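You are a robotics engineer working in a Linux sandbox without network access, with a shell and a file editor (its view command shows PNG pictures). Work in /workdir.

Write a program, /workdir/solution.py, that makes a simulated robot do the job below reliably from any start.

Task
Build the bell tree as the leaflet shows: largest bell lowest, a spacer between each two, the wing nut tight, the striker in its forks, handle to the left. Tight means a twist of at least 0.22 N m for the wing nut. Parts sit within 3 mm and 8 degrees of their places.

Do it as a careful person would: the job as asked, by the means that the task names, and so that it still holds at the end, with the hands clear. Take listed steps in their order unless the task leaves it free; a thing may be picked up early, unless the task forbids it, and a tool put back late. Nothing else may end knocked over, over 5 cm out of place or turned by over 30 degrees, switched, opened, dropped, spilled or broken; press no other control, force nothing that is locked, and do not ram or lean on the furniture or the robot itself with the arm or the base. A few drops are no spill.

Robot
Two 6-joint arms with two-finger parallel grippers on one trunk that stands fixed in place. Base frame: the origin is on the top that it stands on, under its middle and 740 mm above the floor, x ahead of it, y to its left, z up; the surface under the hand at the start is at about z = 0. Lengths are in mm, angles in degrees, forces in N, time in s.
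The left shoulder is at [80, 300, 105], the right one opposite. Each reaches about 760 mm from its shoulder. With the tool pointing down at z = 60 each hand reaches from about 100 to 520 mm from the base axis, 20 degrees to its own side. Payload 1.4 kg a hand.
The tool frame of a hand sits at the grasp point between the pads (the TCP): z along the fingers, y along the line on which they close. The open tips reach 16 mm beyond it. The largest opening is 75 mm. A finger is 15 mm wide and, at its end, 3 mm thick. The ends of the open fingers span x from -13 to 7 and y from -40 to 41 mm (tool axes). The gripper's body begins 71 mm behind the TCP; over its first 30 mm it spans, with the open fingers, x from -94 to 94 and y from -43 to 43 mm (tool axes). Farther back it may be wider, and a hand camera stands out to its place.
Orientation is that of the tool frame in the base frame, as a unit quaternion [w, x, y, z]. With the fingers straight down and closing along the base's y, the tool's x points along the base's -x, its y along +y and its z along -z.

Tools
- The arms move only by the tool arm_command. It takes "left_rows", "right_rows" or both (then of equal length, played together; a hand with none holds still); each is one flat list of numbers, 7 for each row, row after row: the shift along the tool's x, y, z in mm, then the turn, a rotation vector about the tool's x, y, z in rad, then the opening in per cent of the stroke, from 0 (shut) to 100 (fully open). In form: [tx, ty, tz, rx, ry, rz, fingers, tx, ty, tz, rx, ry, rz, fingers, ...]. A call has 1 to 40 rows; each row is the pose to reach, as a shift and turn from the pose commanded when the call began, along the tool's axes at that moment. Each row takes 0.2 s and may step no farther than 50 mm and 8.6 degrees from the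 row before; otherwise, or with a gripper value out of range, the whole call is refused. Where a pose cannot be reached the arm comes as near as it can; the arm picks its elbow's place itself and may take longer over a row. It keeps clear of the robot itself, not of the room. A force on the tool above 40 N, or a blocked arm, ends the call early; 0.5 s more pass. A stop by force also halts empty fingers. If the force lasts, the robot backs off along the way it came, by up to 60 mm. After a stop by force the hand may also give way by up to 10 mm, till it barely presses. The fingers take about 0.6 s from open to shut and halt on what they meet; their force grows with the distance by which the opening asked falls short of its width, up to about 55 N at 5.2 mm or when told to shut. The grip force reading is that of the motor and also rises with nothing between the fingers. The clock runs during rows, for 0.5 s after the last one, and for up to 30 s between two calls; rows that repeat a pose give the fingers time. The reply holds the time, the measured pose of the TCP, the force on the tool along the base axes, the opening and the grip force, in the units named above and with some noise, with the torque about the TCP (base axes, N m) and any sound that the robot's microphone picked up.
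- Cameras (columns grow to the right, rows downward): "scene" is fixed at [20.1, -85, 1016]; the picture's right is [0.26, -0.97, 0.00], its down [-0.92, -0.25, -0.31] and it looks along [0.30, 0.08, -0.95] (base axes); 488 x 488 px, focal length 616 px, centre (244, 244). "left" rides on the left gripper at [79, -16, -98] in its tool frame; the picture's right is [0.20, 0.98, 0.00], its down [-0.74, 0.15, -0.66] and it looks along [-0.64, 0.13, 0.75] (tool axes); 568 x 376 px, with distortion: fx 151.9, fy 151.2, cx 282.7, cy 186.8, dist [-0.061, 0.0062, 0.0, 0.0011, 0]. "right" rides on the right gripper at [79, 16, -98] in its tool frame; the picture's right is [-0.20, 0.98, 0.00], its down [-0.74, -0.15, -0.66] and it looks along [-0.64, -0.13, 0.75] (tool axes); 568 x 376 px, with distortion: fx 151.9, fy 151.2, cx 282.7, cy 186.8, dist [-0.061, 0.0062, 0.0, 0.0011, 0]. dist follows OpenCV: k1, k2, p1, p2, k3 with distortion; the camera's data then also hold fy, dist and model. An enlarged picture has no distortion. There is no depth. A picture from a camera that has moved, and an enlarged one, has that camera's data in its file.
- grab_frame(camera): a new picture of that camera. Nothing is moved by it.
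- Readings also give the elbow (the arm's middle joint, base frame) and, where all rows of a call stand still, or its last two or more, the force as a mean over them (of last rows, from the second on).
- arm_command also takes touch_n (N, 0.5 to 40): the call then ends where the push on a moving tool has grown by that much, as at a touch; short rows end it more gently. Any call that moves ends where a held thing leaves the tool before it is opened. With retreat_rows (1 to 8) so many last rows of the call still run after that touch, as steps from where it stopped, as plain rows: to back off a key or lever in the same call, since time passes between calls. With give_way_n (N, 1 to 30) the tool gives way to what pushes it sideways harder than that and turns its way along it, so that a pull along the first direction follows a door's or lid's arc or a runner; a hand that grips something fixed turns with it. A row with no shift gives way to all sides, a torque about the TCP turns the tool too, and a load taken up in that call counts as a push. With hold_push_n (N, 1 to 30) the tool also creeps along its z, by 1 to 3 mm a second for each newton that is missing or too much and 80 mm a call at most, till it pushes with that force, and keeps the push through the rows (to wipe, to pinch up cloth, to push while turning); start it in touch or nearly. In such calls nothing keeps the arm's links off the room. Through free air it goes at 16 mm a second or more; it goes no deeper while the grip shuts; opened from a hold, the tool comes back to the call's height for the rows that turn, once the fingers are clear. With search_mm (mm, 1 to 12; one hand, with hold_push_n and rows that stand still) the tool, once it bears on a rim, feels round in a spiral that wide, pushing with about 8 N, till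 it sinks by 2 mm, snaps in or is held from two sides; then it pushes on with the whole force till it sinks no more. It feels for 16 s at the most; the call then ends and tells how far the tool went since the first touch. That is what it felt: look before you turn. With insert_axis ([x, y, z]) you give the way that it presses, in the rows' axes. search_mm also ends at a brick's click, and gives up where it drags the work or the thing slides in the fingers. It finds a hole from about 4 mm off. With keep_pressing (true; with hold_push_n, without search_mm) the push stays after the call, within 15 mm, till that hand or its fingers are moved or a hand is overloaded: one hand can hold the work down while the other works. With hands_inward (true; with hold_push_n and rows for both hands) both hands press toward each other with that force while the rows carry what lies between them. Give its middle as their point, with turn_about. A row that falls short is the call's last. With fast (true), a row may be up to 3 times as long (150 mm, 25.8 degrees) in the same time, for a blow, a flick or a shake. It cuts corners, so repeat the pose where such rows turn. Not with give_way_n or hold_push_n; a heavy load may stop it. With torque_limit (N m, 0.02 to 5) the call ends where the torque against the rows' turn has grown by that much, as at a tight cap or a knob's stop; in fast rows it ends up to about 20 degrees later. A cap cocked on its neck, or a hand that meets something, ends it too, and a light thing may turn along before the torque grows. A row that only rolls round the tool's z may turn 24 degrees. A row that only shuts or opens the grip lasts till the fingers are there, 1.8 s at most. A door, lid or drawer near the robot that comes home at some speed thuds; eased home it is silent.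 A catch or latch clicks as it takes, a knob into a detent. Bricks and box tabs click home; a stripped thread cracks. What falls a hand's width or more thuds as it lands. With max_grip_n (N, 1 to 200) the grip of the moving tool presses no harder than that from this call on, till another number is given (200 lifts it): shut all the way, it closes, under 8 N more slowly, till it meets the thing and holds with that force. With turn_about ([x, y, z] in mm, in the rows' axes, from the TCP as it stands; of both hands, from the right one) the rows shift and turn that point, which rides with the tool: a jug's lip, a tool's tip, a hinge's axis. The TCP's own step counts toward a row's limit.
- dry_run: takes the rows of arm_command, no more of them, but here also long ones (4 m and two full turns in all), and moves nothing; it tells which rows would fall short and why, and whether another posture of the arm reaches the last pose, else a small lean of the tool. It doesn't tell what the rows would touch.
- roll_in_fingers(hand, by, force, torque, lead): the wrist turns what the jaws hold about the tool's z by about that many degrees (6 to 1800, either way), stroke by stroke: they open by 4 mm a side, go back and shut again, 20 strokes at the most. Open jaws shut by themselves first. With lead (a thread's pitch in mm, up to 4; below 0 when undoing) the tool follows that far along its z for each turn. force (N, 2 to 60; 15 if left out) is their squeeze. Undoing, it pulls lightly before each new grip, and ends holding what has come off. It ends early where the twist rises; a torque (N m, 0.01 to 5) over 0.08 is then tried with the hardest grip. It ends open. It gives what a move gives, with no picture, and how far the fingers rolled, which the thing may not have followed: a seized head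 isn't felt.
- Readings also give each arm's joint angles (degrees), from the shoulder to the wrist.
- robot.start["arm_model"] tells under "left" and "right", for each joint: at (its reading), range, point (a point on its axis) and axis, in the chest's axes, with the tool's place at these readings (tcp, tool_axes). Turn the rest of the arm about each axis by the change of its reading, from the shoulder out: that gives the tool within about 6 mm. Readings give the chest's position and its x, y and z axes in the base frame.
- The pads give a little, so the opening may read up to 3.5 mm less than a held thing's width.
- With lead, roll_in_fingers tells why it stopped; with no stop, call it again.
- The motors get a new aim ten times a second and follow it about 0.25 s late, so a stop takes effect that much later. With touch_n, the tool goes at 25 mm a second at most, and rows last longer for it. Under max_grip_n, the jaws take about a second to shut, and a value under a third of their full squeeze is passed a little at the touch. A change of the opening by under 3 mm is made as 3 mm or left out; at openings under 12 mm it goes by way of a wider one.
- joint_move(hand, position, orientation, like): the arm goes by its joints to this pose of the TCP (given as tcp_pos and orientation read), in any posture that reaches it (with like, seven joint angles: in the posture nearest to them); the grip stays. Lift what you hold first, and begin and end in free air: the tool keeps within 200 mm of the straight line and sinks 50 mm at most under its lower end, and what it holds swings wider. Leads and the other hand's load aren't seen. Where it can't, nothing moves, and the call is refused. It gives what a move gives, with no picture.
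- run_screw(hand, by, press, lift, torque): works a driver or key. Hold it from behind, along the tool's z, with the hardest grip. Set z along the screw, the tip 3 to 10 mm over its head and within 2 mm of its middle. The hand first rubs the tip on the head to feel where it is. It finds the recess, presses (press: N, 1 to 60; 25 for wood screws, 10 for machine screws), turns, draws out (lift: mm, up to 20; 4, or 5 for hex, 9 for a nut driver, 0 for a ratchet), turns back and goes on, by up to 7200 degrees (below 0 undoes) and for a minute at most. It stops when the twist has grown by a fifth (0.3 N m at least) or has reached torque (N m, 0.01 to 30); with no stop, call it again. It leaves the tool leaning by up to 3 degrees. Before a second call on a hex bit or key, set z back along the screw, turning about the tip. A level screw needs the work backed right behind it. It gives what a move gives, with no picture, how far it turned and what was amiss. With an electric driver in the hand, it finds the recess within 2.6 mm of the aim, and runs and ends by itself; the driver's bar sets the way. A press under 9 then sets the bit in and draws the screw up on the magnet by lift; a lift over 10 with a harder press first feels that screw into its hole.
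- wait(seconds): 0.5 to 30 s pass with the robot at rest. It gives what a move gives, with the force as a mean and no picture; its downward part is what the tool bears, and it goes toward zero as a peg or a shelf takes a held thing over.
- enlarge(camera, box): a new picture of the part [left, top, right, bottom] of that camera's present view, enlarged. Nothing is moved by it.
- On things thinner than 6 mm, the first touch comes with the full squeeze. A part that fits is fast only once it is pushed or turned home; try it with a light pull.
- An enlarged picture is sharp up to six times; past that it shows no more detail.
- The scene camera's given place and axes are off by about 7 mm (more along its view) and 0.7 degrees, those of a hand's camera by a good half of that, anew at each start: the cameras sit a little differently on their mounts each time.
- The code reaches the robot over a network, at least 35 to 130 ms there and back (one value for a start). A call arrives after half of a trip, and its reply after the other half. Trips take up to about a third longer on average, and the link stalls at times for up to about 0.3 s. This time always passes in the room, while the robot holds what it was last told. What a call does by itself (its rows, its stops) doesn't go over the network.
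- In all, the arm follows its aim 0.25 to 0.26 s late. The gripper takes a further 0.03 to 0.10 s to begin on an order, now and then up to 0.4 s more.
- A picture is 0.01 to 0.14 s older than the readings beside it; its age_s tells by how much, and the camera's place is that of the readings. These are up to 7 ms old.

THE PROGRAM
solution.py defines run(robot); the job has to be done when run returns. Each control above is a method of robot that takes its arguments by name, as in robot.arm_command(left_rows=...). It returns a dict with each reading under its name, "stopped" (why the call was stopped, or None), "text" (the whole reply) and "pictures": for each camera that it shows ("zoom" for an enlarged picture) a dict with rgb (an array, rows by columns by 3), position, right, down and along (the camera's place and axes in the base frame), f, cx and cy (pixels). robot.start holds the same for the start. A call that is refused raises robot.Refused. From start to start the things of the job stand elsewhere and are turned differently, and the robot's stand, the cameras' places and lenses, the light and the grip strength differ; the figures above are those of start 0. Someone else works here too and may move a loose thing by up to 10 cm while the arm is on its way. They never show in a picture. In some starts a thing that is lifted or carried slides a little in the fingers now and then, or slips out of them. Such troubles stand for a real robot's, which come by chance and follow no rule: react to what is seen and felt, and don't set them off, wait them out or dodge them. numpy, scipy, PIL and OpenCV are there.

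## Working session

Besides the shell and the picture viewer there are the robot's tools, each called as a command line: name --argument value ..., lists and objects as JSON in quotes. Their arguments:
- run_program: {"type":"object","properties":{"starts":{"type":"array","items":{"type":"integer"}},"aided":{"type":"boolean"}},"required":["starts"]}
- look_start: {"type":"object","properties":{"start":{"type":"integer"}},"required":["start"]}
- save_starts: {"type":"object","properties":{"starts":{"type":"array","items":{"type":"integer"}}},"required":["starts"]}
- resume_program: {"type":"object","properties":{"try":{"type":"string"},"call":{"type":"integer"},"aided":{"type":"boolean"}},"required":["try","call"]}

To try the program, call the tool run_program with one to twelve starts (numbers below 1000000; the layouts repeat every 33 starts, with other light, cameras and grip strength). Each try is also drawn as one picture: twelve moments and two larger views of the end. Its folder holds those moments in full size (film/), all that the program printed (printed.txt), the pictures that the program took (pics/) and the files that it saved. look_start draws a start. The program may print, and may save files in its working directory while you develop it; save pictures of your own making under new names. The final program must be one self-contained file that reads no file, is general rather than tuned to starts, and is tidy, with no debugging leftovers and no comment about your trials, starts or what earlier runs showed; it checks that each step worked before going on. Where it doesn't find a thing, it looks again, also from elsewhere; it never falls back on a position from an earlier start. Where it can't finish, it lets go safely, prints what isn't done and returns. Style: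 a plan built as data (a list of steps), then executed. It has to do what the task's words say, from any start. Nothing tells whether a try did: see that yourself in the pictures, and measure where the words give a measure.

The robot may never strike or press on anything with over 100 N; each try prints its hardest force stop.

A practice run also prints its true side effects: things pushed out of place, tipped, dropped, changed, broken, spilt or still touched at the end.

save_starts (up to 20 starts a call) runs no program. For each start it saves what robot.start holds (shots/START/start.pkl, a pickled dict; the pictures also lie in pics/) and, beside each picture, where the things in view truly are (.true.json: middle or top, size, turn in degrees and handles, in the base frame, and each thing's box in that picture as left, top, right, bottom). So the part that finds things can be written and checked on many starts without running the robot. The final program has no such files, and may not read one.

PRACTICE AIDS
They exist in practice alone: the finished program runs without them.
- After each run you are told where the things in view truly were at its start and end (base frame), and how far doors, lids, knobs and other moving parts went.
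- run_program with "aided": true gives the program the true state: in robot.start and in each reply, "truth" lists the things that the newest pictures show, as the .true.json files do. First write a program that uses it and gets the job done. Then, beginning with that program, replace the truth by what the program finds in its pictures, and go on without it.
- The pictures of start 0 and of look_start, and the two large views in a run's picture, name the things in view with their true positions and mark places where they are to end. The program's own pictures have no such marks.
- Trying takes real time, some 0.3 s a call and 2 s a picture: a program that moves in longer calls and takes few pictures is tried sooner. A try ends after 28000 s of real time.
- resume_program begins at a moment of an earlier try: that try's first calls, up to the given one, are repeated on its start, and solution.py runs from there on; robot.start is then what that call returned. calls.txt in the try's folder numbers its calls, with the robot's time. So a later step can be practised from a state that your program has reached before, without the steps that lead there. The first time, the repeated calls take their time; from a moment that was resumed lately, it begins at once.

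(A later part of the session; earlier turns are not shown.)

View /workdir/dev/sv0.png

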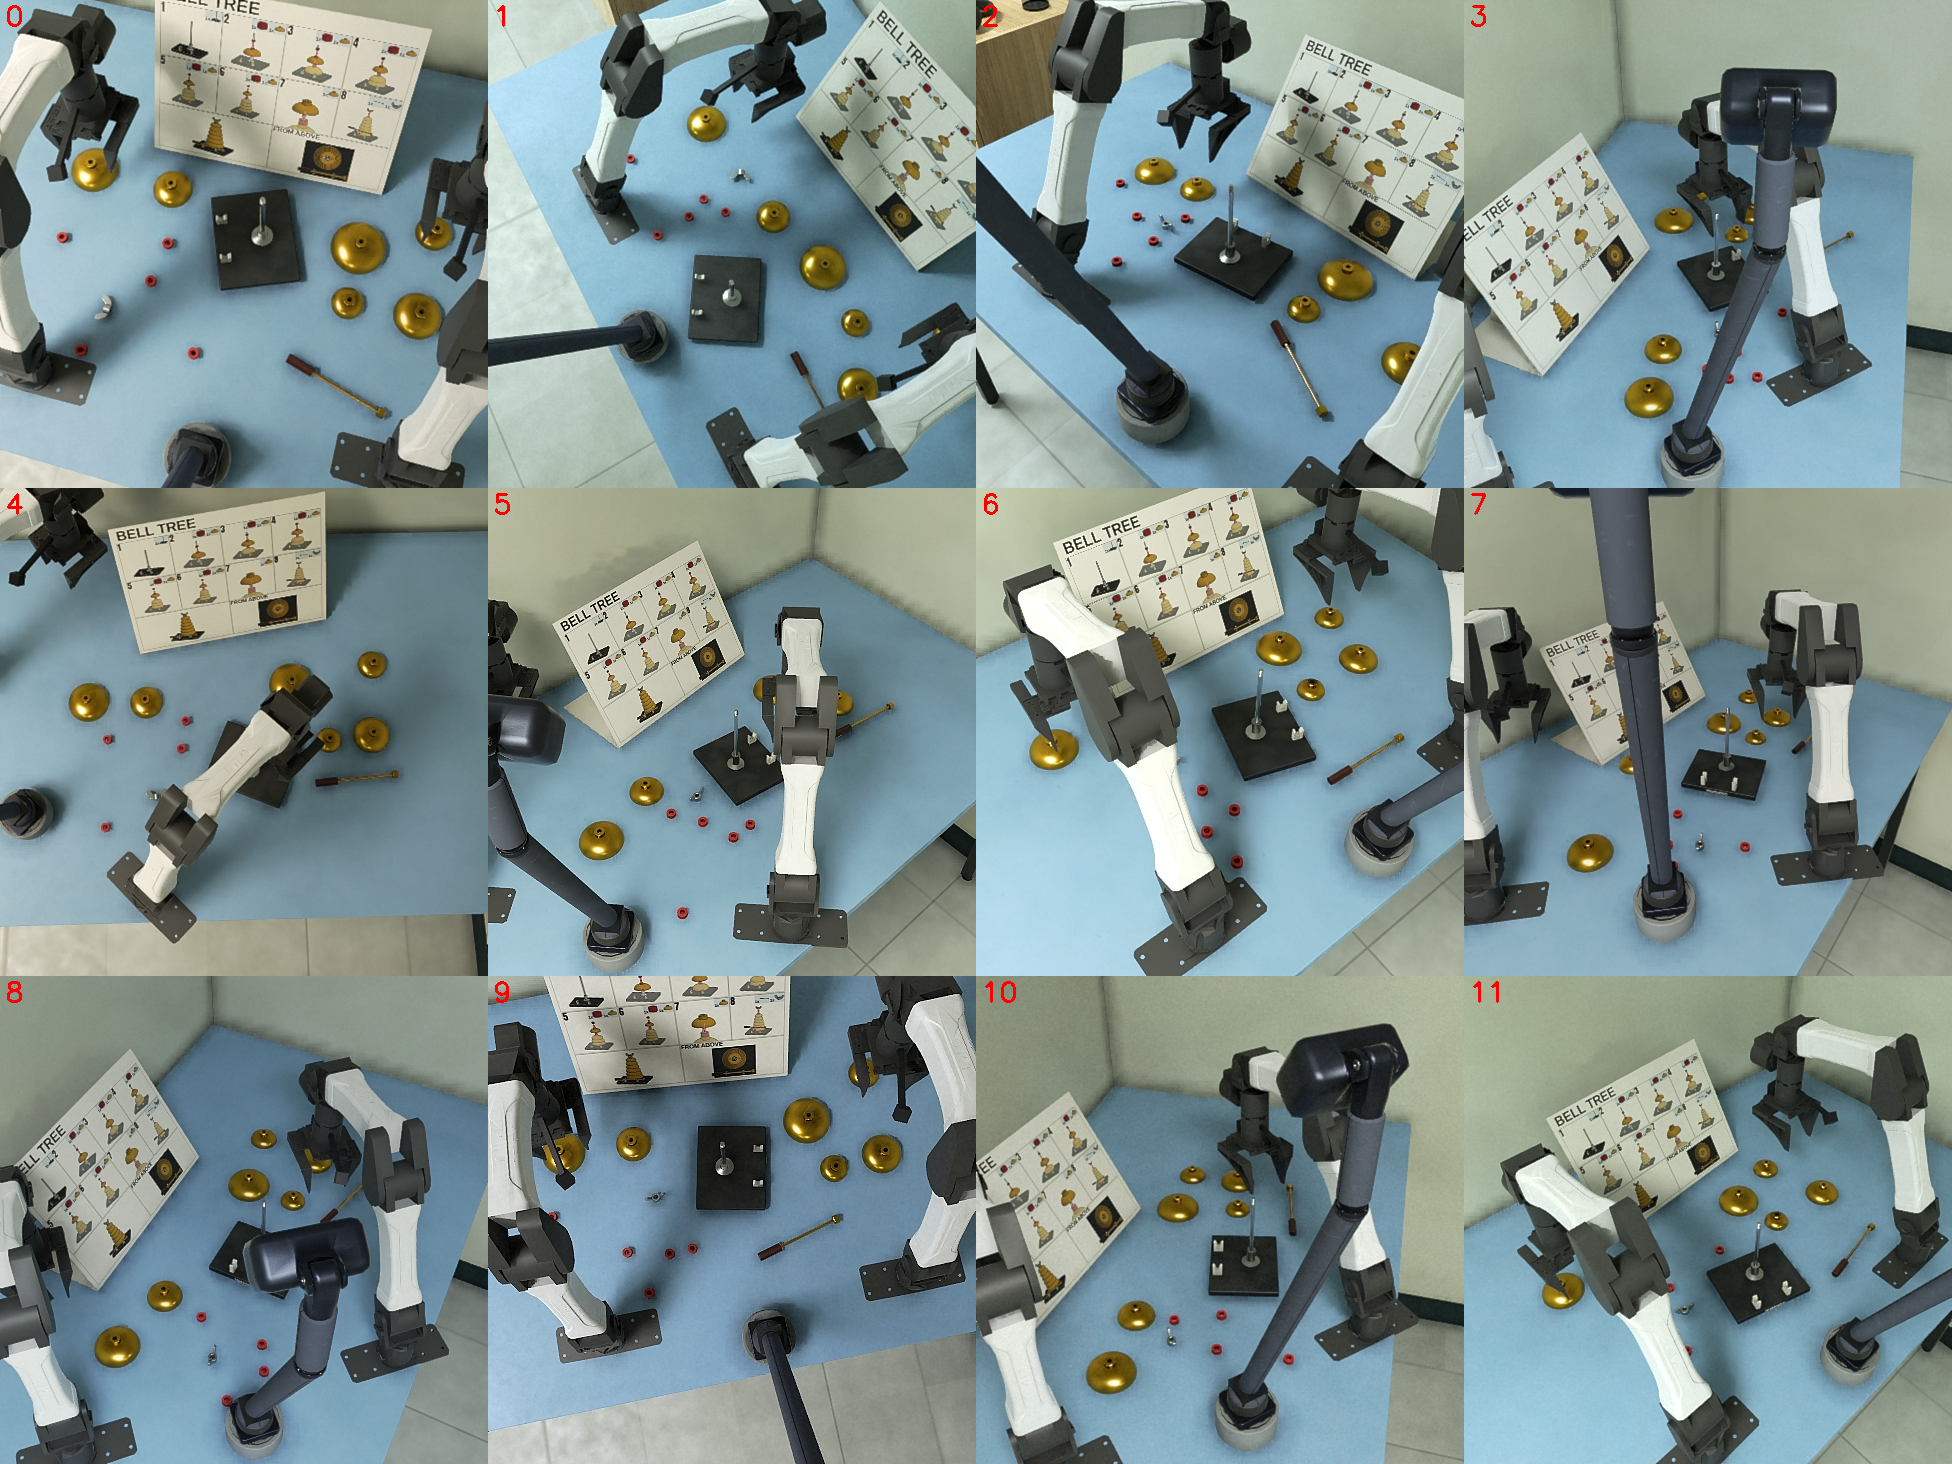

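View /workdir/dev/sv1.png

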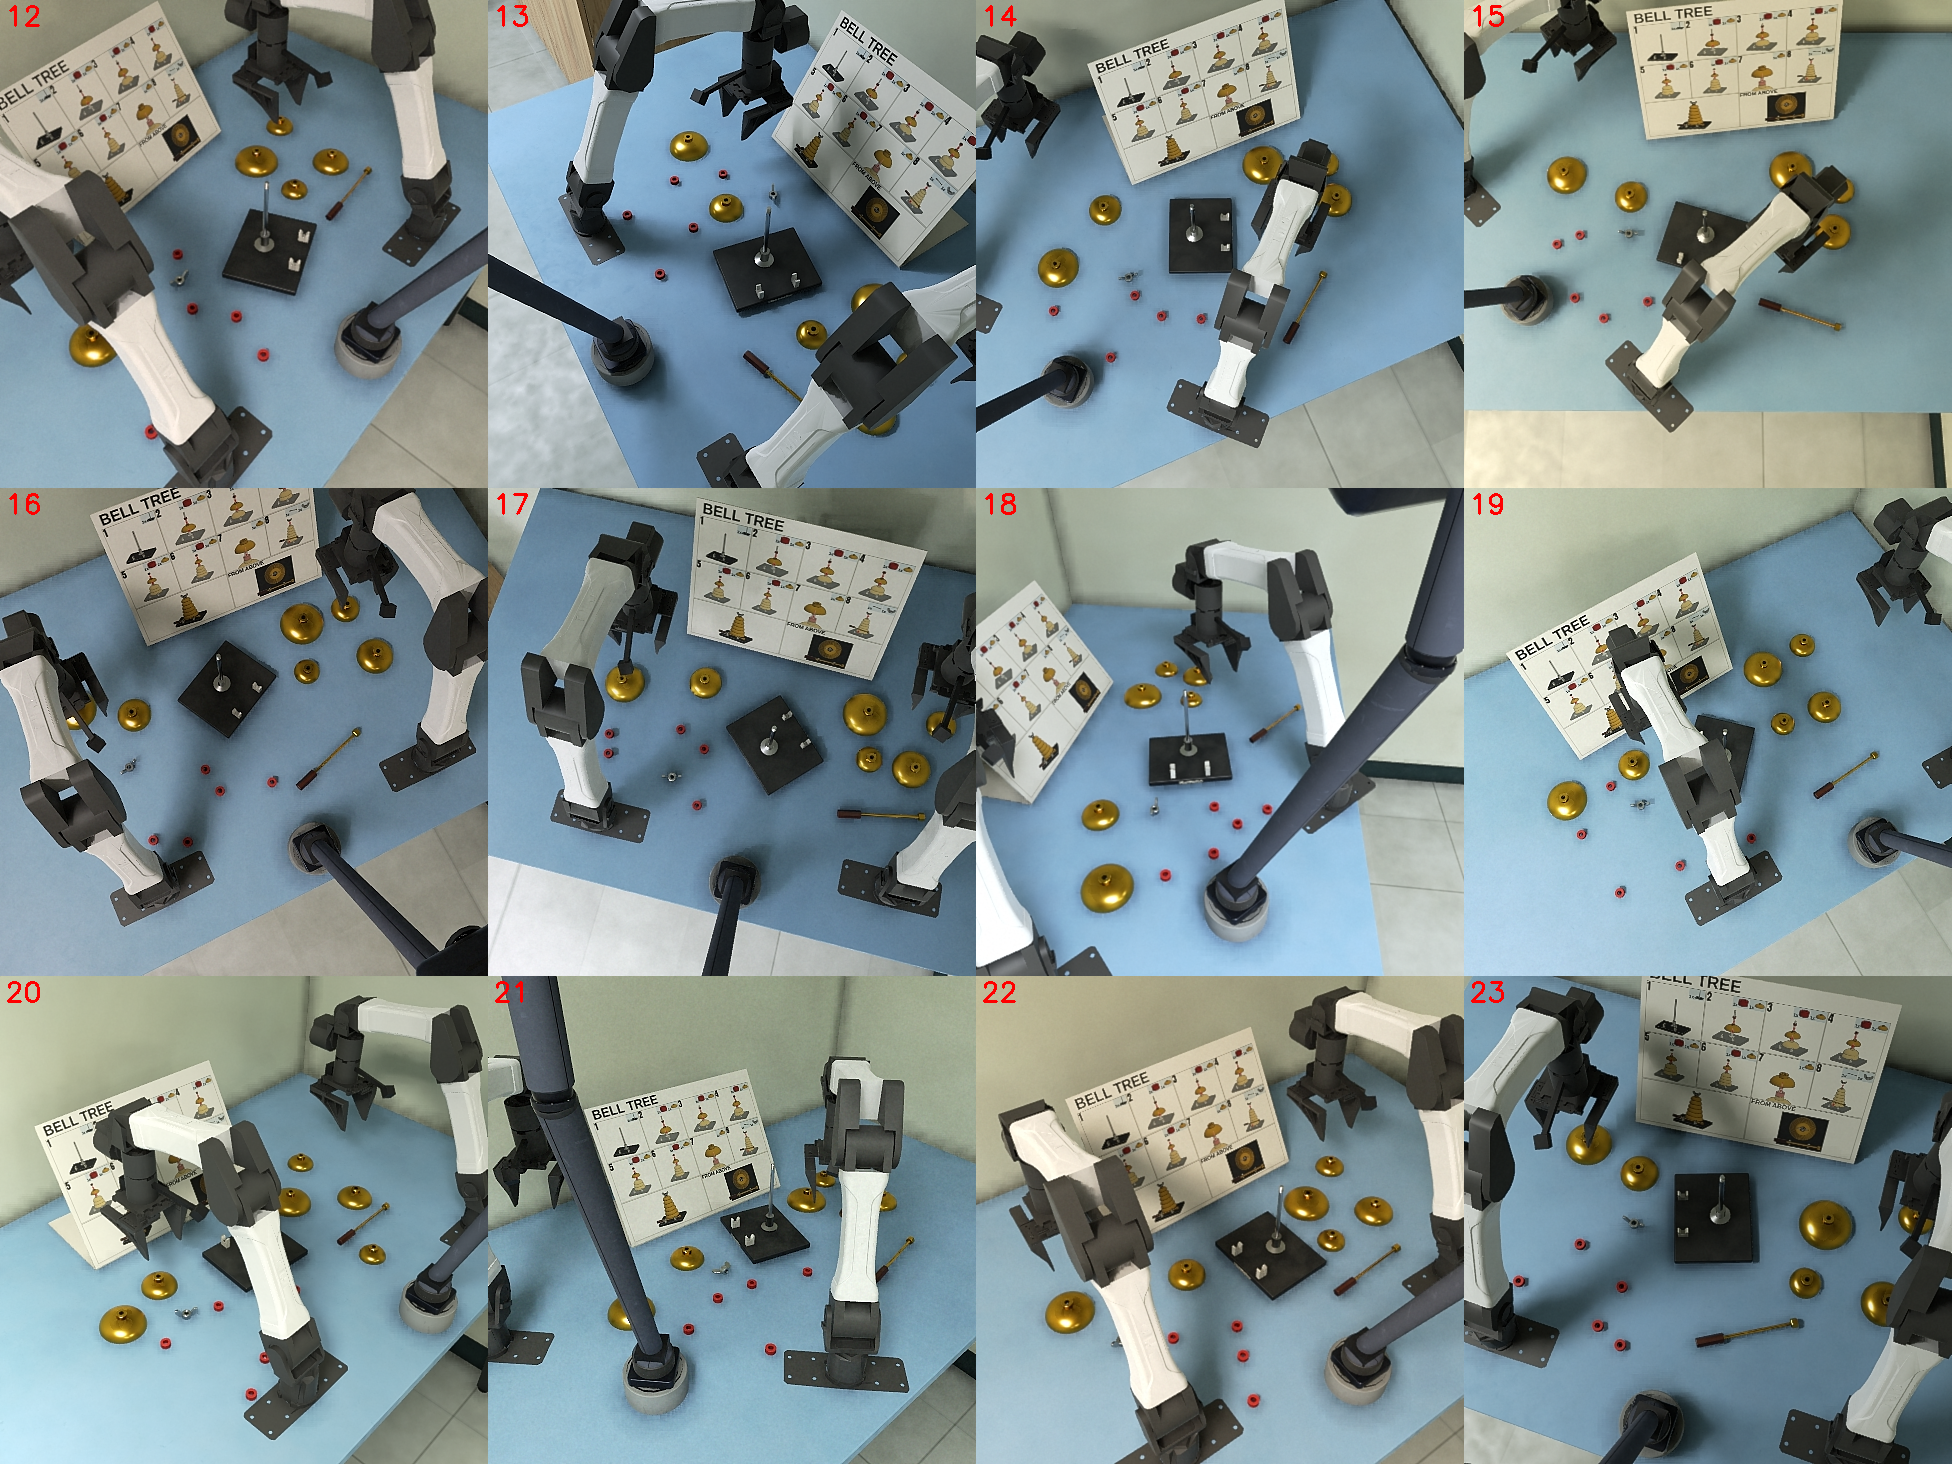

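View /workdir/dev/sv2.png

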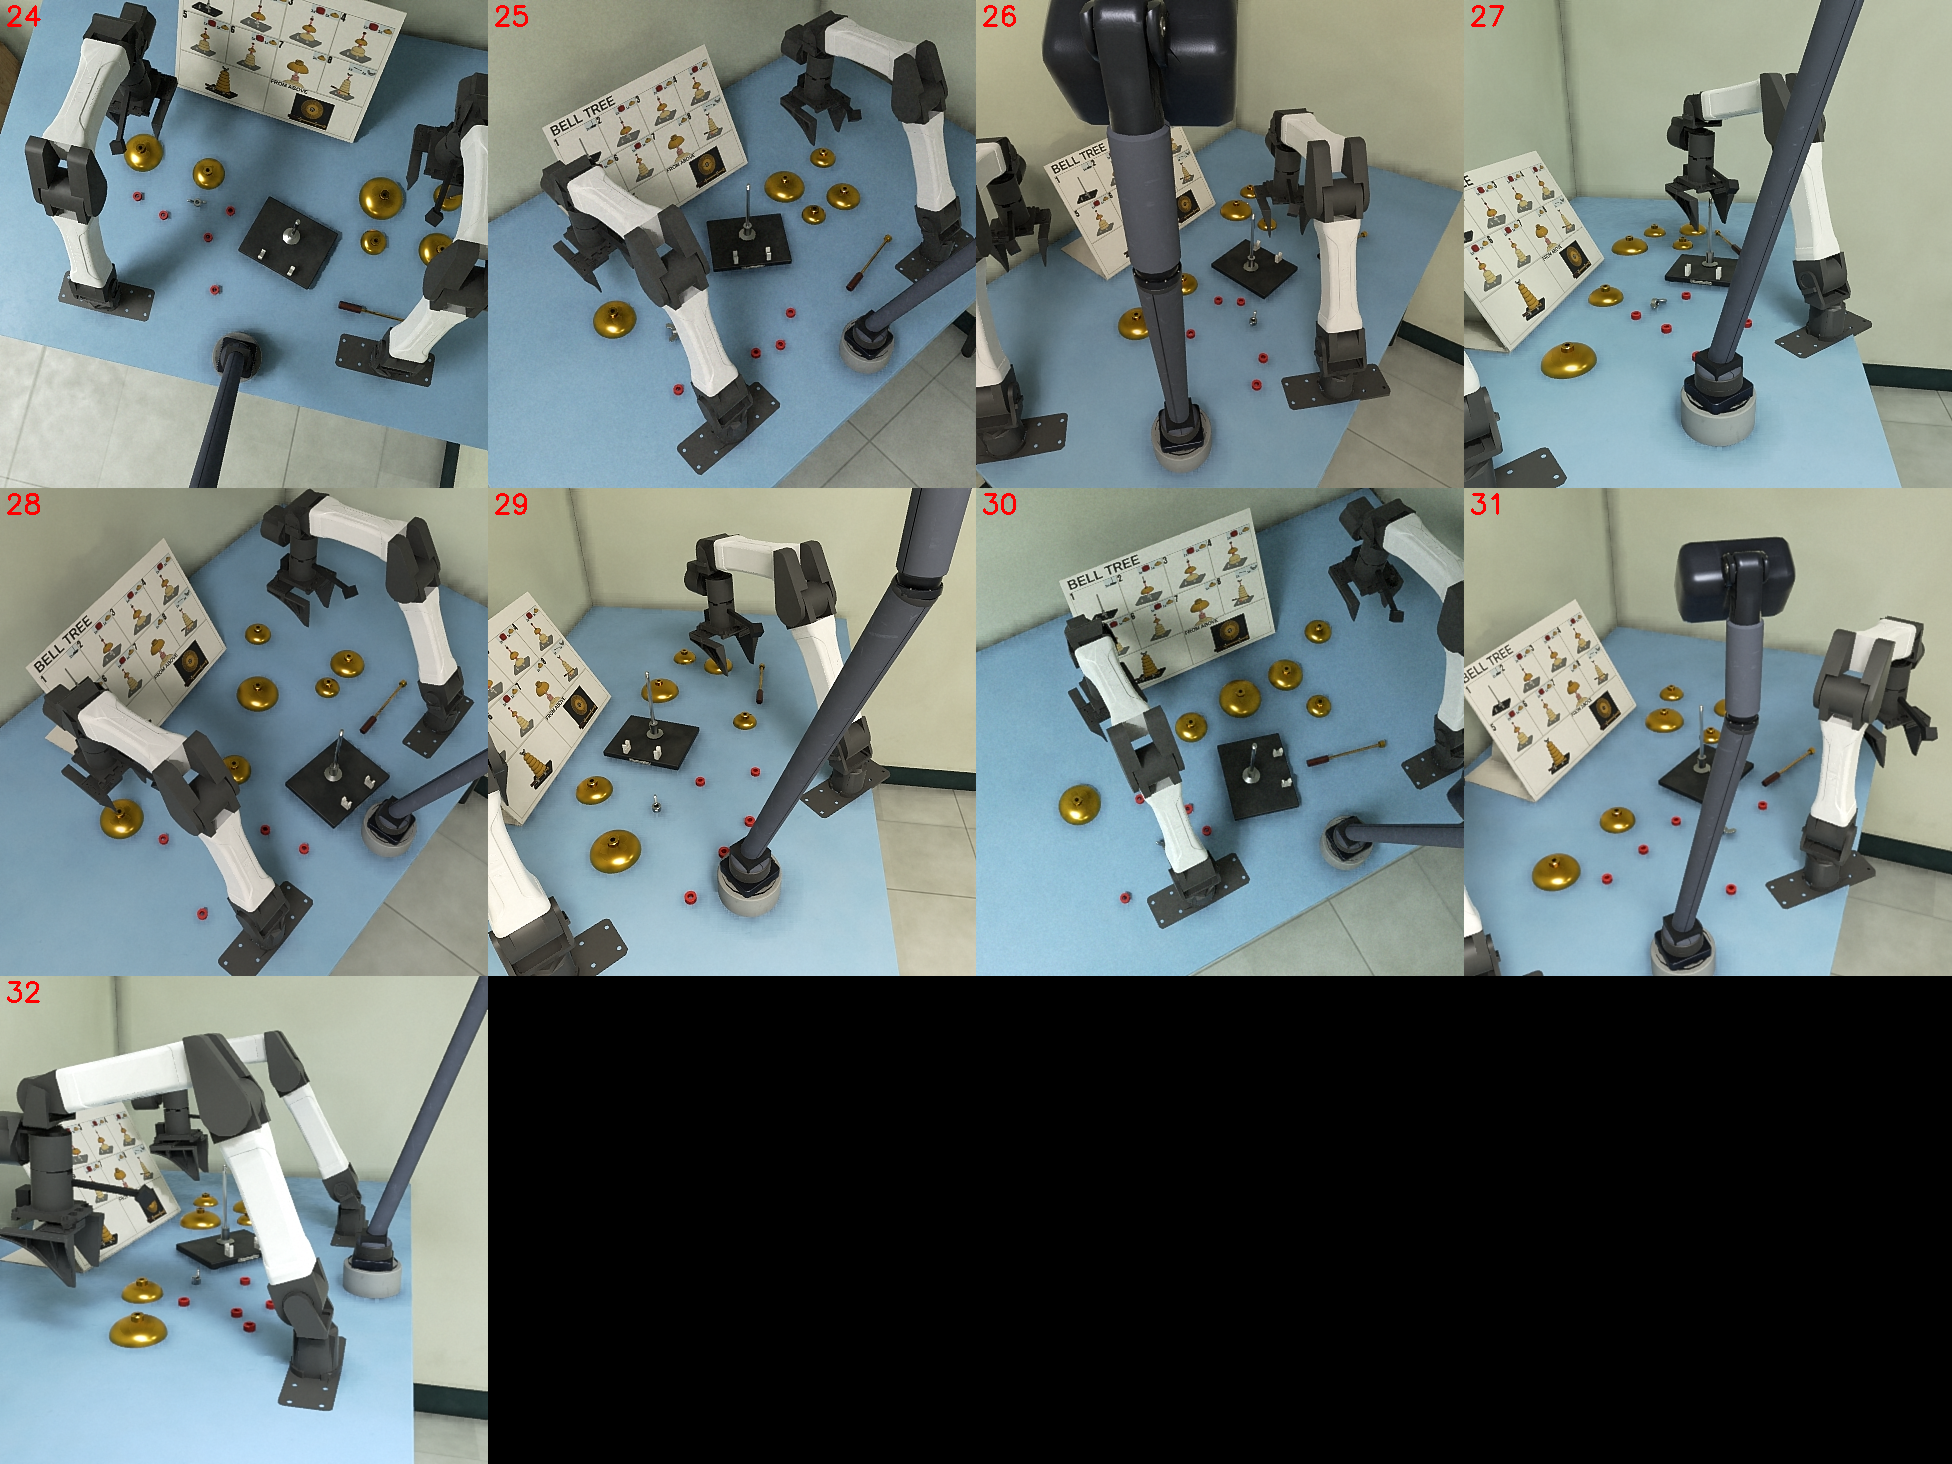

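```bash
cd /workdir; cat > solution.py <<'E'
import numpy as np, cv2, pickle
def run(robot):
    print(robot.start.get('truth'))
    print([a for a in dir(robot) if not a.startswith('_')])
    def z(cam,box):
        r=robot.enlarge(camera=cam,box=box)
        print(r['text'][:300], {k:(v if k!='rgb' else v.shape) for k,v in r['pictures']['zoom'].items()})
    z('scene',[150,0,435,200])
    z('scene',[260,110,400,200])
    z('scene',[150,100,280,180])
    z('scene',[205,185,310,295])
    z('scene',[325,215,395,285])
    z('scene',[70,285,130,345])
    z('scene',[280,335,400,435])
    z('right',[380,160,500,240])
    z('right',[215,0,315,100])
    z('left',[0,0,160,160])
    z('left',[130,25,190,85])
E
```

```text
(no output)
```

run_program --starts '[0]' --aided true

```text
start 0: the program ran to its end; ended at 1 s after 11 calls; force stops 0; side effects: none; picture: runs/004_start0/film.png
truly, at the start (base frame, mm): bell tree stand middle [368.0, 7.0, 89.0], turned -159.0 degrees; cup bell middle [400.0, -170.0, 18.0], turned -91.0 degrees; spacer middle [152.0, 54.0, 5.0], turned -121.0 degrees; cup bell middle [427.0, 324.0, 17.0], turned -125.0 degrees; spacer middle [251.0, 159.0, 5.0], turned -77.0 degrees; cup bell middle [307.0, -288.0, 16.0], turned -7.0 degrees; spacer middle [323.0, 151.0, 5.0], turned 88.0 degrees; cup bell middle [426.0, 174.0, 15.0], turned 132.0 degrees; spacer middle [288.0, 333.0, 5.0], turned -54.0 degrees; cup bell middle [459.0, -291.0, 14.0], turned -70.0 degrees; spacer middle [110.0, 234.0, 5.0], turned -125.0 degrees; cup bell middle [299.0, -172.0, 13.0], turned -81.0 degrees; striker middle [160.0, -180.0, 7.0], turned -106.0 degrees; wing nut middle [186.0, 219.0, 9.0], turned 178.0 degrees; leaflet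 middle [598.0, 23.0, 133.0], turned -89.0 degrees
truly, at the end (base frame, mm): bell tree stand middle [368.0, 7.0, 89.0], turned -159.0 degrees; cup bell middle [400.0, -170.0, 18.0], turned -91.0 degrees; spacer middle [152.0, 54.0, 5.0], turned -121.0 degrees; cup bell middle [427.0, 324.0, 17.0], turned -125.0 degrees; spacer middle [251.0, 159.0, 5.0], turned -77.0 degrees; cup bell middle [307.0, -288.0, 16.0], turned -7.0 degrees; spacer middle [323.0, 151.0, 5.0], turned 88.0 degrees; cup bell middle [426.0, 174.0, 15.0], turned 132.0 degrees; spacer middle [288.0, 333.0, 5.0], turned -54.0 degrees; cup bell middle [459.0, -291.0, 14.0], turned -70.0 degrees; spacer middle [110.0, 234.0, 5.0], turned -125.0 degrees; cup bell middle [299.0, -172.0, 13.0], turned -81.0 degrees; striker middle [160.0, -180.0, 7.0], turned -106.0 degrees; wing nut middle [186.0, 219.0, 9.0], turned 178.0 degrees; leaflet middle [598.0, 23.0, 133.0], turned -89.0 degrees
82 , -0.9496]), 'f': 2313.7, 'cx': 352.9, 'cy': 634.4, 'age_s': 0.132, 'rgb': (488, 488, 3)}
4.44 times; it has an f, cx and cy of its own {'position': array([  20.1,  -85. , 1016. ]), 'right': array([ 0.2616, -0.9652,  0.    ]), 'down': array([-0.9165, -0.2484, -0.3136]), 'along': array([ 0.3027,  0.082 , -0.9496]), 'f': 2734.4, 'cx': 184.1, 'cy': 261.7, 'age_s': 0.112, 'rgb': (488, 488, 3)}
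6.97 times; it has an f, cx and cy of its own {'position': array([  20.1,  -85. , 1016. ]), 'right': array([ 0.2616, -0.9652,  0.    ]), 'down': array([-0.9165, -0.2484, -0.3136]), 'along': array([ 0.3027,  0.082 , -0.9496]), 'f': 4296.9, 'cx': -564.7, 'cy': 202.2, 'age_s': 0.125, 'rgb': (488, 488, 3)}
8.13 times; it has an f, cx and cy of its own {'position': array([  20.1,  -85. , 1016. ]), 'right': array([ 0.2616, -0.9652,  0.    ]), 'down': array([-0.9165, -0.2484, -0.3136]), 'along': array([ 0.3027,  0.082 , -0.9496]), 'f': 5013.1, 'cx': 1415.2, 'cy': -333.5, 'age_s': 0.129, 'rgb': (488, 488, 3)}
4.07 times; it has an f, cx and cy of its own {'position': array([  20.1,  -85. , 1016. ]), 'right': array([ 0.2616, -0.9652,  0.    ]), 'down': array([-0.9165, -0.2484, -0.3136]), 'along': array([ 0.3027,  0.082 , -0.9496]), 'f': 2506.5, 'cx': -146.4, 'cy': -329.4, 'age_s': 0.122, 'rgb': (488, 488, 3)}
3.88 times; it has an f, cx and cy of its own {'position': array([ 319.6, -279.6,  223.4]), 'right': array([0.2085, 0.978 , 0.0085]), 'down': array([ 0.7445, -0.1643,  0.647 ]), 'along': array([ 0.6342, -0.1286, -0.7624]), 'f': 589.8, 'cx': -386.9, 'cy': 129.5, 'age_s': 0.133, 'rgb': (377, 568, 3)}
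3.13 times; it has an f, cx and cy of its own {'position': array([ 319.6, -279.6,  223.4]), 'right': array([0.2085, 0.978 , 0.0085]), 'down': array([ 0.7445, -0.1643,  0.647 ]), 'along': array([ 0.6342, -0.1286, -0.7624]), 'f': 475.5, 'cx': 347.5, 'cy': 655.4, 'age_s': 0.113, 'rgb': (377, 568, 3)}
1.95 times; it has an f, cx and cy of its own {'position': array([320.1, 279. , 211.9]), 'right': array([-0.2084,  0.978 , -0.0093]), 'down': array([0.7387, 0.1636, 0.6538]), 'along': array([ 0.6409,  0.1294, -0.7566]), 'f': 295.6, 'cx': 662.5, 'cy': 431.3, 'age_s': 0.106, 'rgb': (377, 568, 3)}
4.83 times; it has an f, cx and cy of its own {'position': array([320.1, 279. , 211.9]), 'right': array([-0.2084,  0.978 , -0.0093]), 'down': array([0.7387, 0.1636, 0.6538]), 'along': array([ 0.6409,  0.1294, -0.7566]), 'f': 733.9, 'cx': 943.9, 'cy': 898.1, 'age_s': 0.11, 'rgb': (377, 568, 3)}
```

```bash
cd /workdir; ls runs/004_start0 runs/004_start0/pics; head -c 1500 runs/004_start0/printed.txt; echo; grep -a "^\['" runs/004_start0/printed.txt; cat runs/004_start0/calls.txt | head; cat > dev/mont.py <<'E'
import sys,cv2,numpy as np
def mont(files,out,cols=3,scale=1.0,label=True):
    ims=[cv2.imread(f) if isinstance(f,str) else f for f in files]
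    ims=[cv2.resize(i,None,fx=scale,fy=scale,interpolation=cv2.INTER_CUBIC if scale>1 else cv2.INTER_AREA) for i in ims]
    H=max(i.shape[0] for i in ims);W=max(i.shape[1] for i in ims)
    rows=(len(ims)+cols-1)//cols
    o=np.zeros((rows*H,cols*W,3),np.uint8)
    for k,i in enumerate(ims):
        o[k//cols*H:k//cols*H+i.shape[0],k%cols*W:k%cols*W+i.shape[1]]=i
        if label and isinstance(files[k],str): cv2.putText(o,files[k].split('/')[-1][:-4],(k%cols*W+3,k//cols*H+12),0,0.45,(0,0,255),1)
    cv2.imwrite(out,o)
if __name__=='__main__':
    mont(sys.argv[4:],sys.argv[1],int(sys.argv[2]),float(sys.argv[3]))
E
python3 dev/mont.py dev/m.png 3 1 runs/004_start0/pics/*zoom*.png
```

```text
runs/004_start0:
calls.txt
film
film.png
pics
printed.txt
solution.py

runs/004_start0/pics:
000_left.json
000_left.png
000_right.json
000_right.png
000_scene.json
000_scene.png
001_zoom.json
001_zoom.png
002_zoom.json
002_zoom.png
003_zoom.json
003_zoom.png
004_zoom.json
004_zoom.png
005_zoom.json
005_zoom.png
006_zoom.json
006_zoom.png
007_zoom.json
007_zoom.png
008_zoom.json
008_zoom.png
009_zoom.json
009_zoom.png
010_zoom.json
010_zoom.png
011_zoom.json
011_zoom.png
[{'name': 'bell tree stand', 'centre': [368.0, 7.0, 89.0], 'size': [170.0, 137.0, 178.0], 'yaw': -159.0, 'tilt': 0, 'foot_top_z': [0.0, 178.0]}, {'name': 'cup bell', 'centre': [400.0, -170.0, 18.0], 'size': [96.0, 96.0, 35.0], 'yaw': -91.0, 'tilt': 0, 'foot_top_z': [0.0, 35.0]}, {'name': 'spacer', 'centre': [152.0, 54.0, 5.0], 'size': [19.0, 19.0, 10.0], 'yaw': -121.0, 'tilt': 0, 'foot_top_z': [0.0, 10.0]}, {'name': 'cup bell', 'centre': [427.0, 324.0, 17.0], 'size': [88.0, 88.0, 33.0], 'yaw': -125.0, 'tilt': 0, 'foot_top_z': [0.0, 33.0]}, {'name': 'spacer', 'centre': [251.0, 159.0, 5.0], 'size': [19.0, 19.0, 10.0],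 'yaw': -77.0, 'tilt': 0, 'foot_top_z': [0.0, 10.0]}, {'name': 'cup bell', 'centre': [307.0, -288.0, 16.0], 'size': [80.0, 80.0, 31.0], 'yaw': -7.0, 'tilt': 0, 'foot_top_z': [0.0, 31.0]}, {'name': 'spacer', 'centre': [323.0, 151.0, 5.0], 'size': [19.0, 19.0, 10.0], 'yaw': 88.0, 'tilt': 0, 'foot_top_z': [0.0, 10.0]}, {'name': 'cup bell', 'centre': [426.0, 174.0, 15.0], 'size': [72.0, 72.0, 29.0], 'yaw': 132.0, 'tilt': 0, 'foot_top_z': [0.0, 29.0]}, {'name': 'spacer', 'centre': [288.0, 333.0, 5.0], 'size': [19.0, 19.0, 10.0], 'yaw': -54.0, 'tilt': 0, 'foot_top_z': [0.0, 10.0]}, {'name': 'cup bell', 'centre': [459.0, -291.0, 14.0], 'size': [64.0, 64.0, 27.0], 'yaw': -70.0, 'tilt': 0, 'foot_top_z': [0.0, 27.0]}, {'name': 'spacer', 'centre': [110.0, 234.0, 5.0], 'size': [19.0, 19.0, 10.0], 'yaw': -125.0, 'tilt': 0, 'foot_top_z': [0.0, 10.0]}, {'name': 'cup bell', 'centr
['Refused', 'start']
1 0.1 s enlarge
2 0.1 s enlarge
3 0.2 s enlarge
4 0.3 s enlarge
5 0.4 s enlarge
6 0.5 s enlarge
7 0.6 s enlarge
8 0.7 s enlarge
9 0.8 s enlarge
10 0.8 s enlarge
```

View /workdir/dev/m.png

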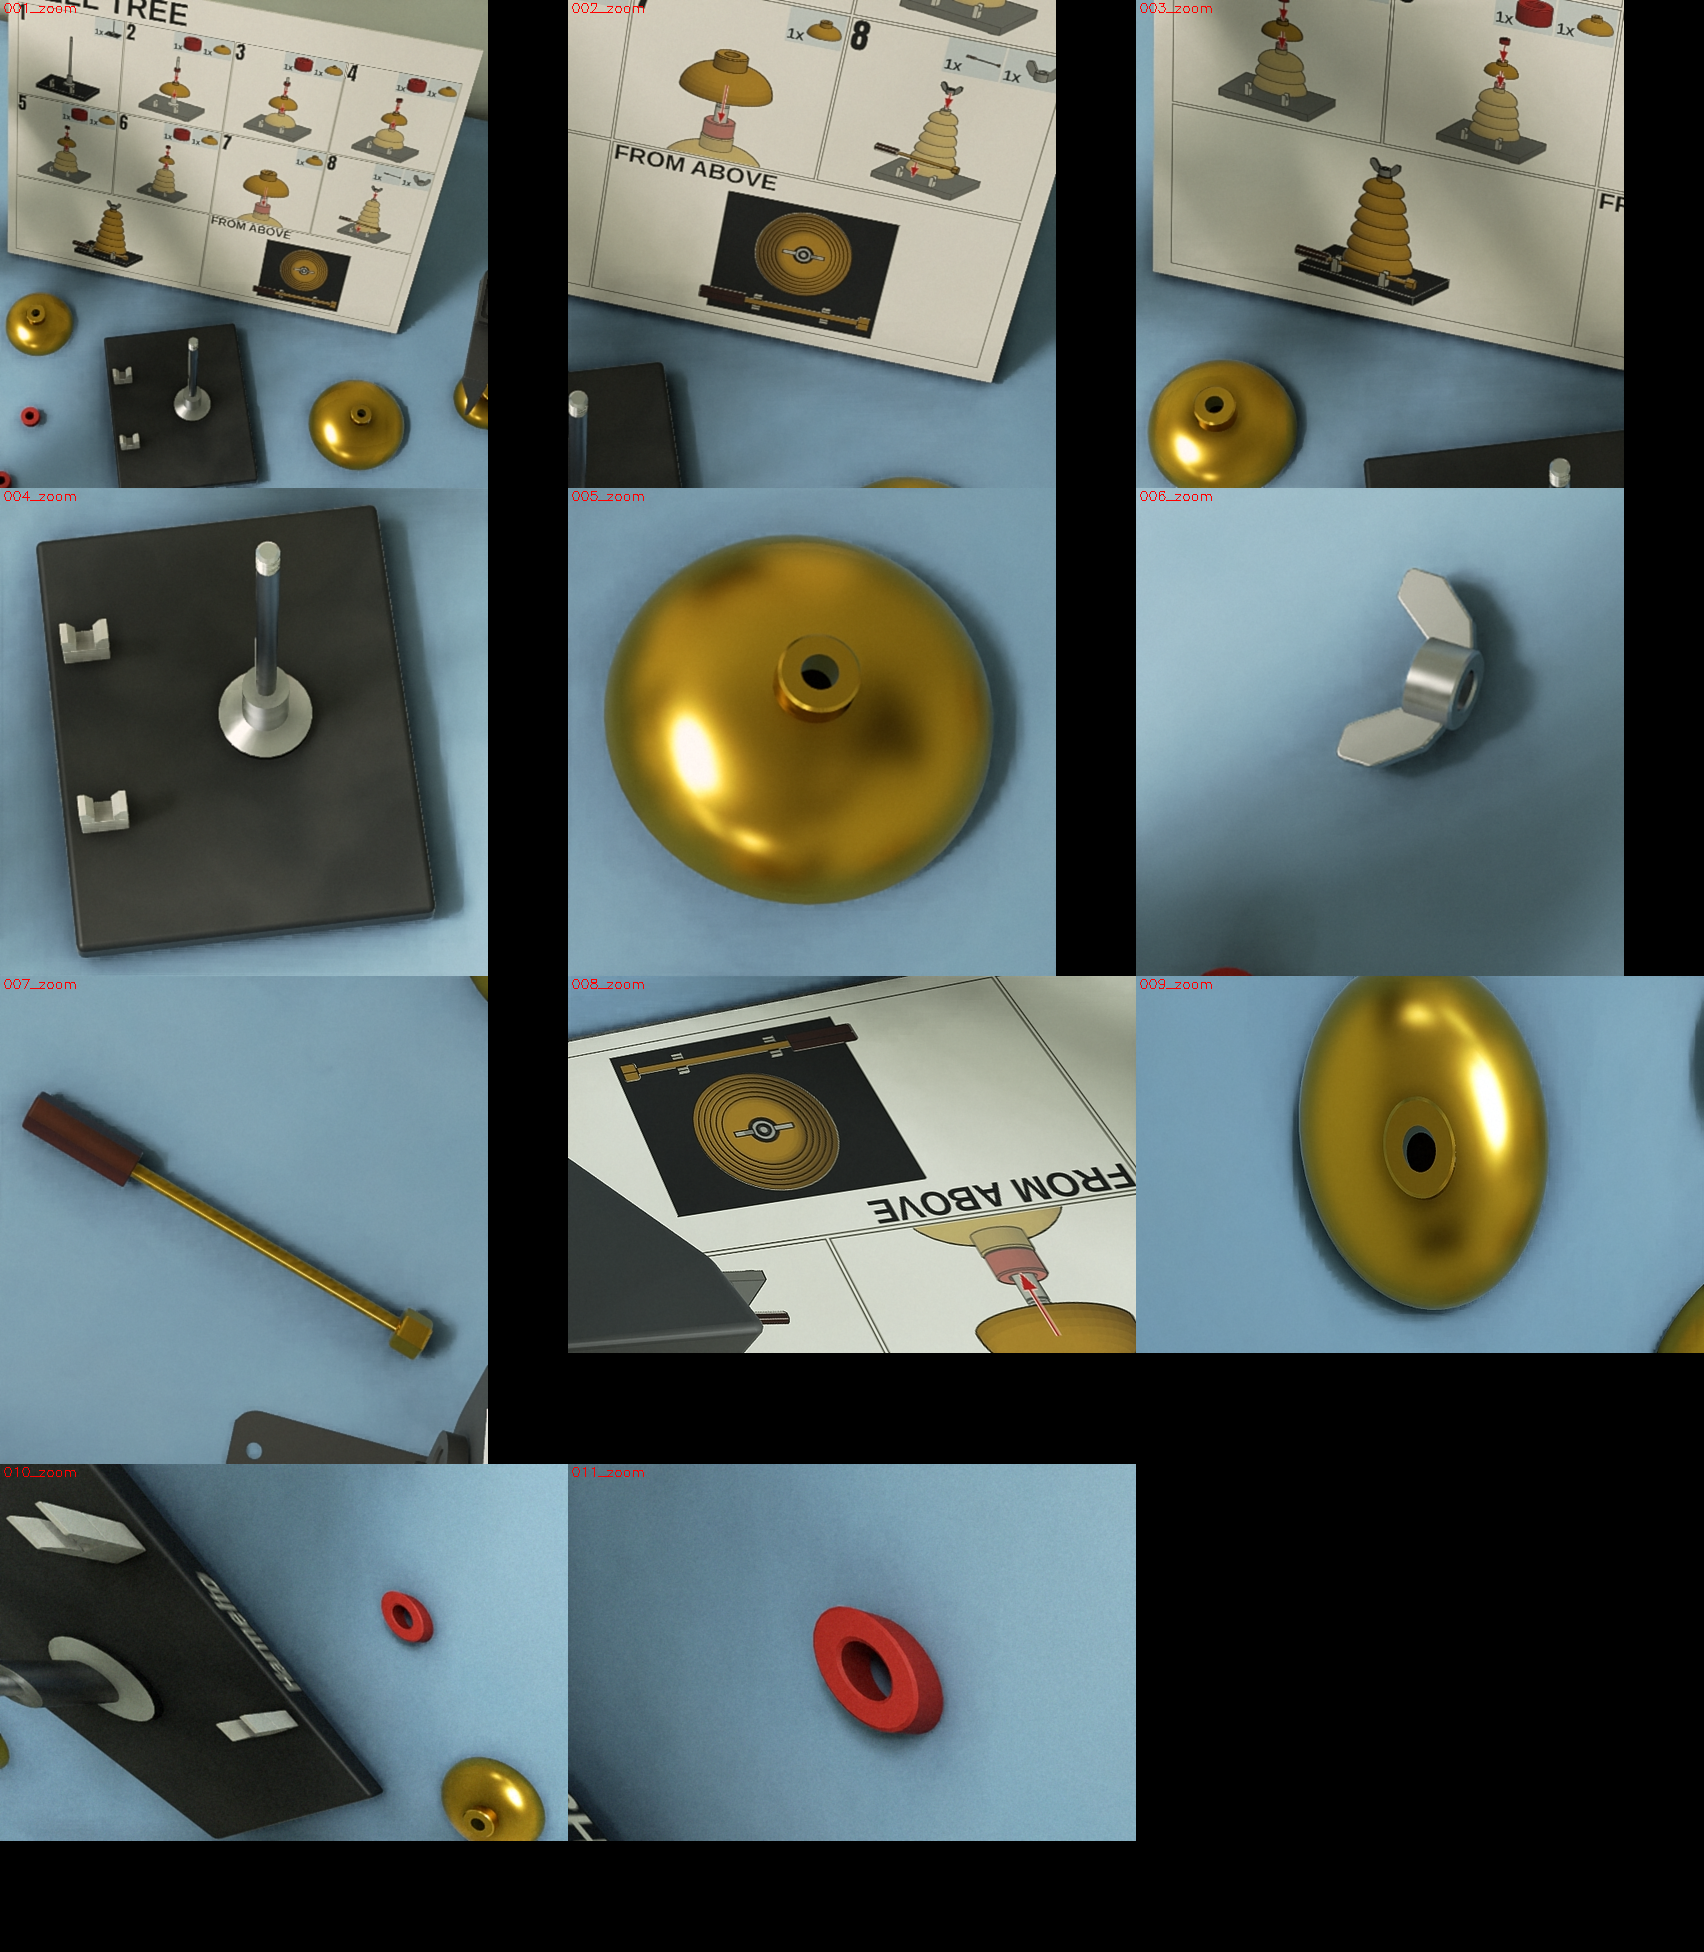

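View /workdir/runs/004_start0/film.png

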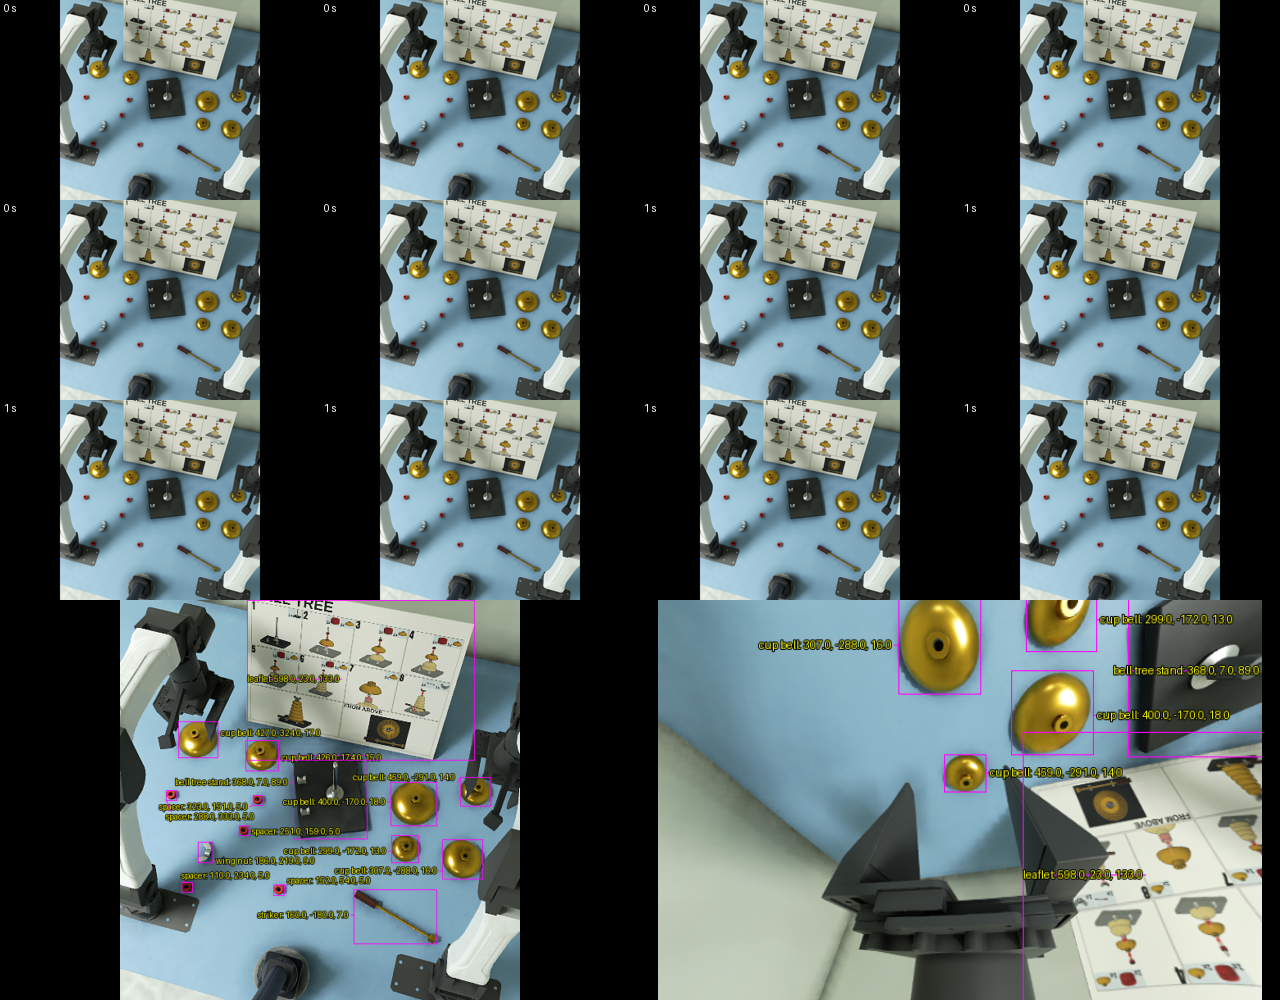

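```bash
cd /workdir
cat > solution.py <<'E'
import numpy as np, cv2, pickle, time, os
from scipy.spatial.transform import Rotation as Ro
def run(robot):
    print(os.getcwd(), os.listdir('.'), os.cpu_count())
    t=time.time()
    r=robot.enlarge(camera='scene',box=[150,40,290,180])
    print('enl',time.time()-t); t=time.time()
    r=robot.arm_command(left_rows=[0,0,-20,0,0,0,100, 0,0,-40,0,0,0,100])
    print('cmd',time.time()-t, list(r.keys()), list(r['pictures'].keys()), type(r['pictures'])); t=time.time()
    print(r['text'])
    r=robot.enlarge(camera='left',box=[130,120,430,320])
    print(list(r.keys()))
    r=robot.enlarge(camera='left',box=[210,130,350,220])
    r=robot.arm_command(left_rows=[0,0,0,0,0,0,25]*2)
    print('cmd',time.time()-t); t=time.time()
    print(r['text'])
    r=robot.enlarge(camera='left',box=[210,130,350,220])
    r=robot.enlarge(camera='scene',box=[150,20,290,160])
    r=robot.arm_command(left_rows=[0,0,0,0,0,0,0]*2)
    print(r['text'])
    r=robot.enlarge(camera='left',box=[210,130,350,220])
    r=robot.enlarge(camera='left',box=[130,120,430,320])
    t=time.time()
    r=robot.wait(seconds=0.5)
    print('wait',time.time()-t); t=time.time()
    print(r['text'])
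    r=robot.dry_run(left_rows=[0,0,-200,0,0,0,100])
    print(r)
    r=robot.joint_move(hand='left',position=[380,294,170],orientation=[0,0.707,0.707,0])
    print(r['text'])
    r=robot.enlarge(camera='scene',box=[130,10,290,170])
    r=robot.joint_move(hand='left',position=[380,294,170],orientation=[0,-0.707,0.707,0])
    print(r['text'])
    r=robot.enlarge(camera='scene',box=[130,10,290,170])
    r=robot.grab_frame(camera='left')
    print(r['text'],list(r.keys()))
E
```

```text
(no output)
```

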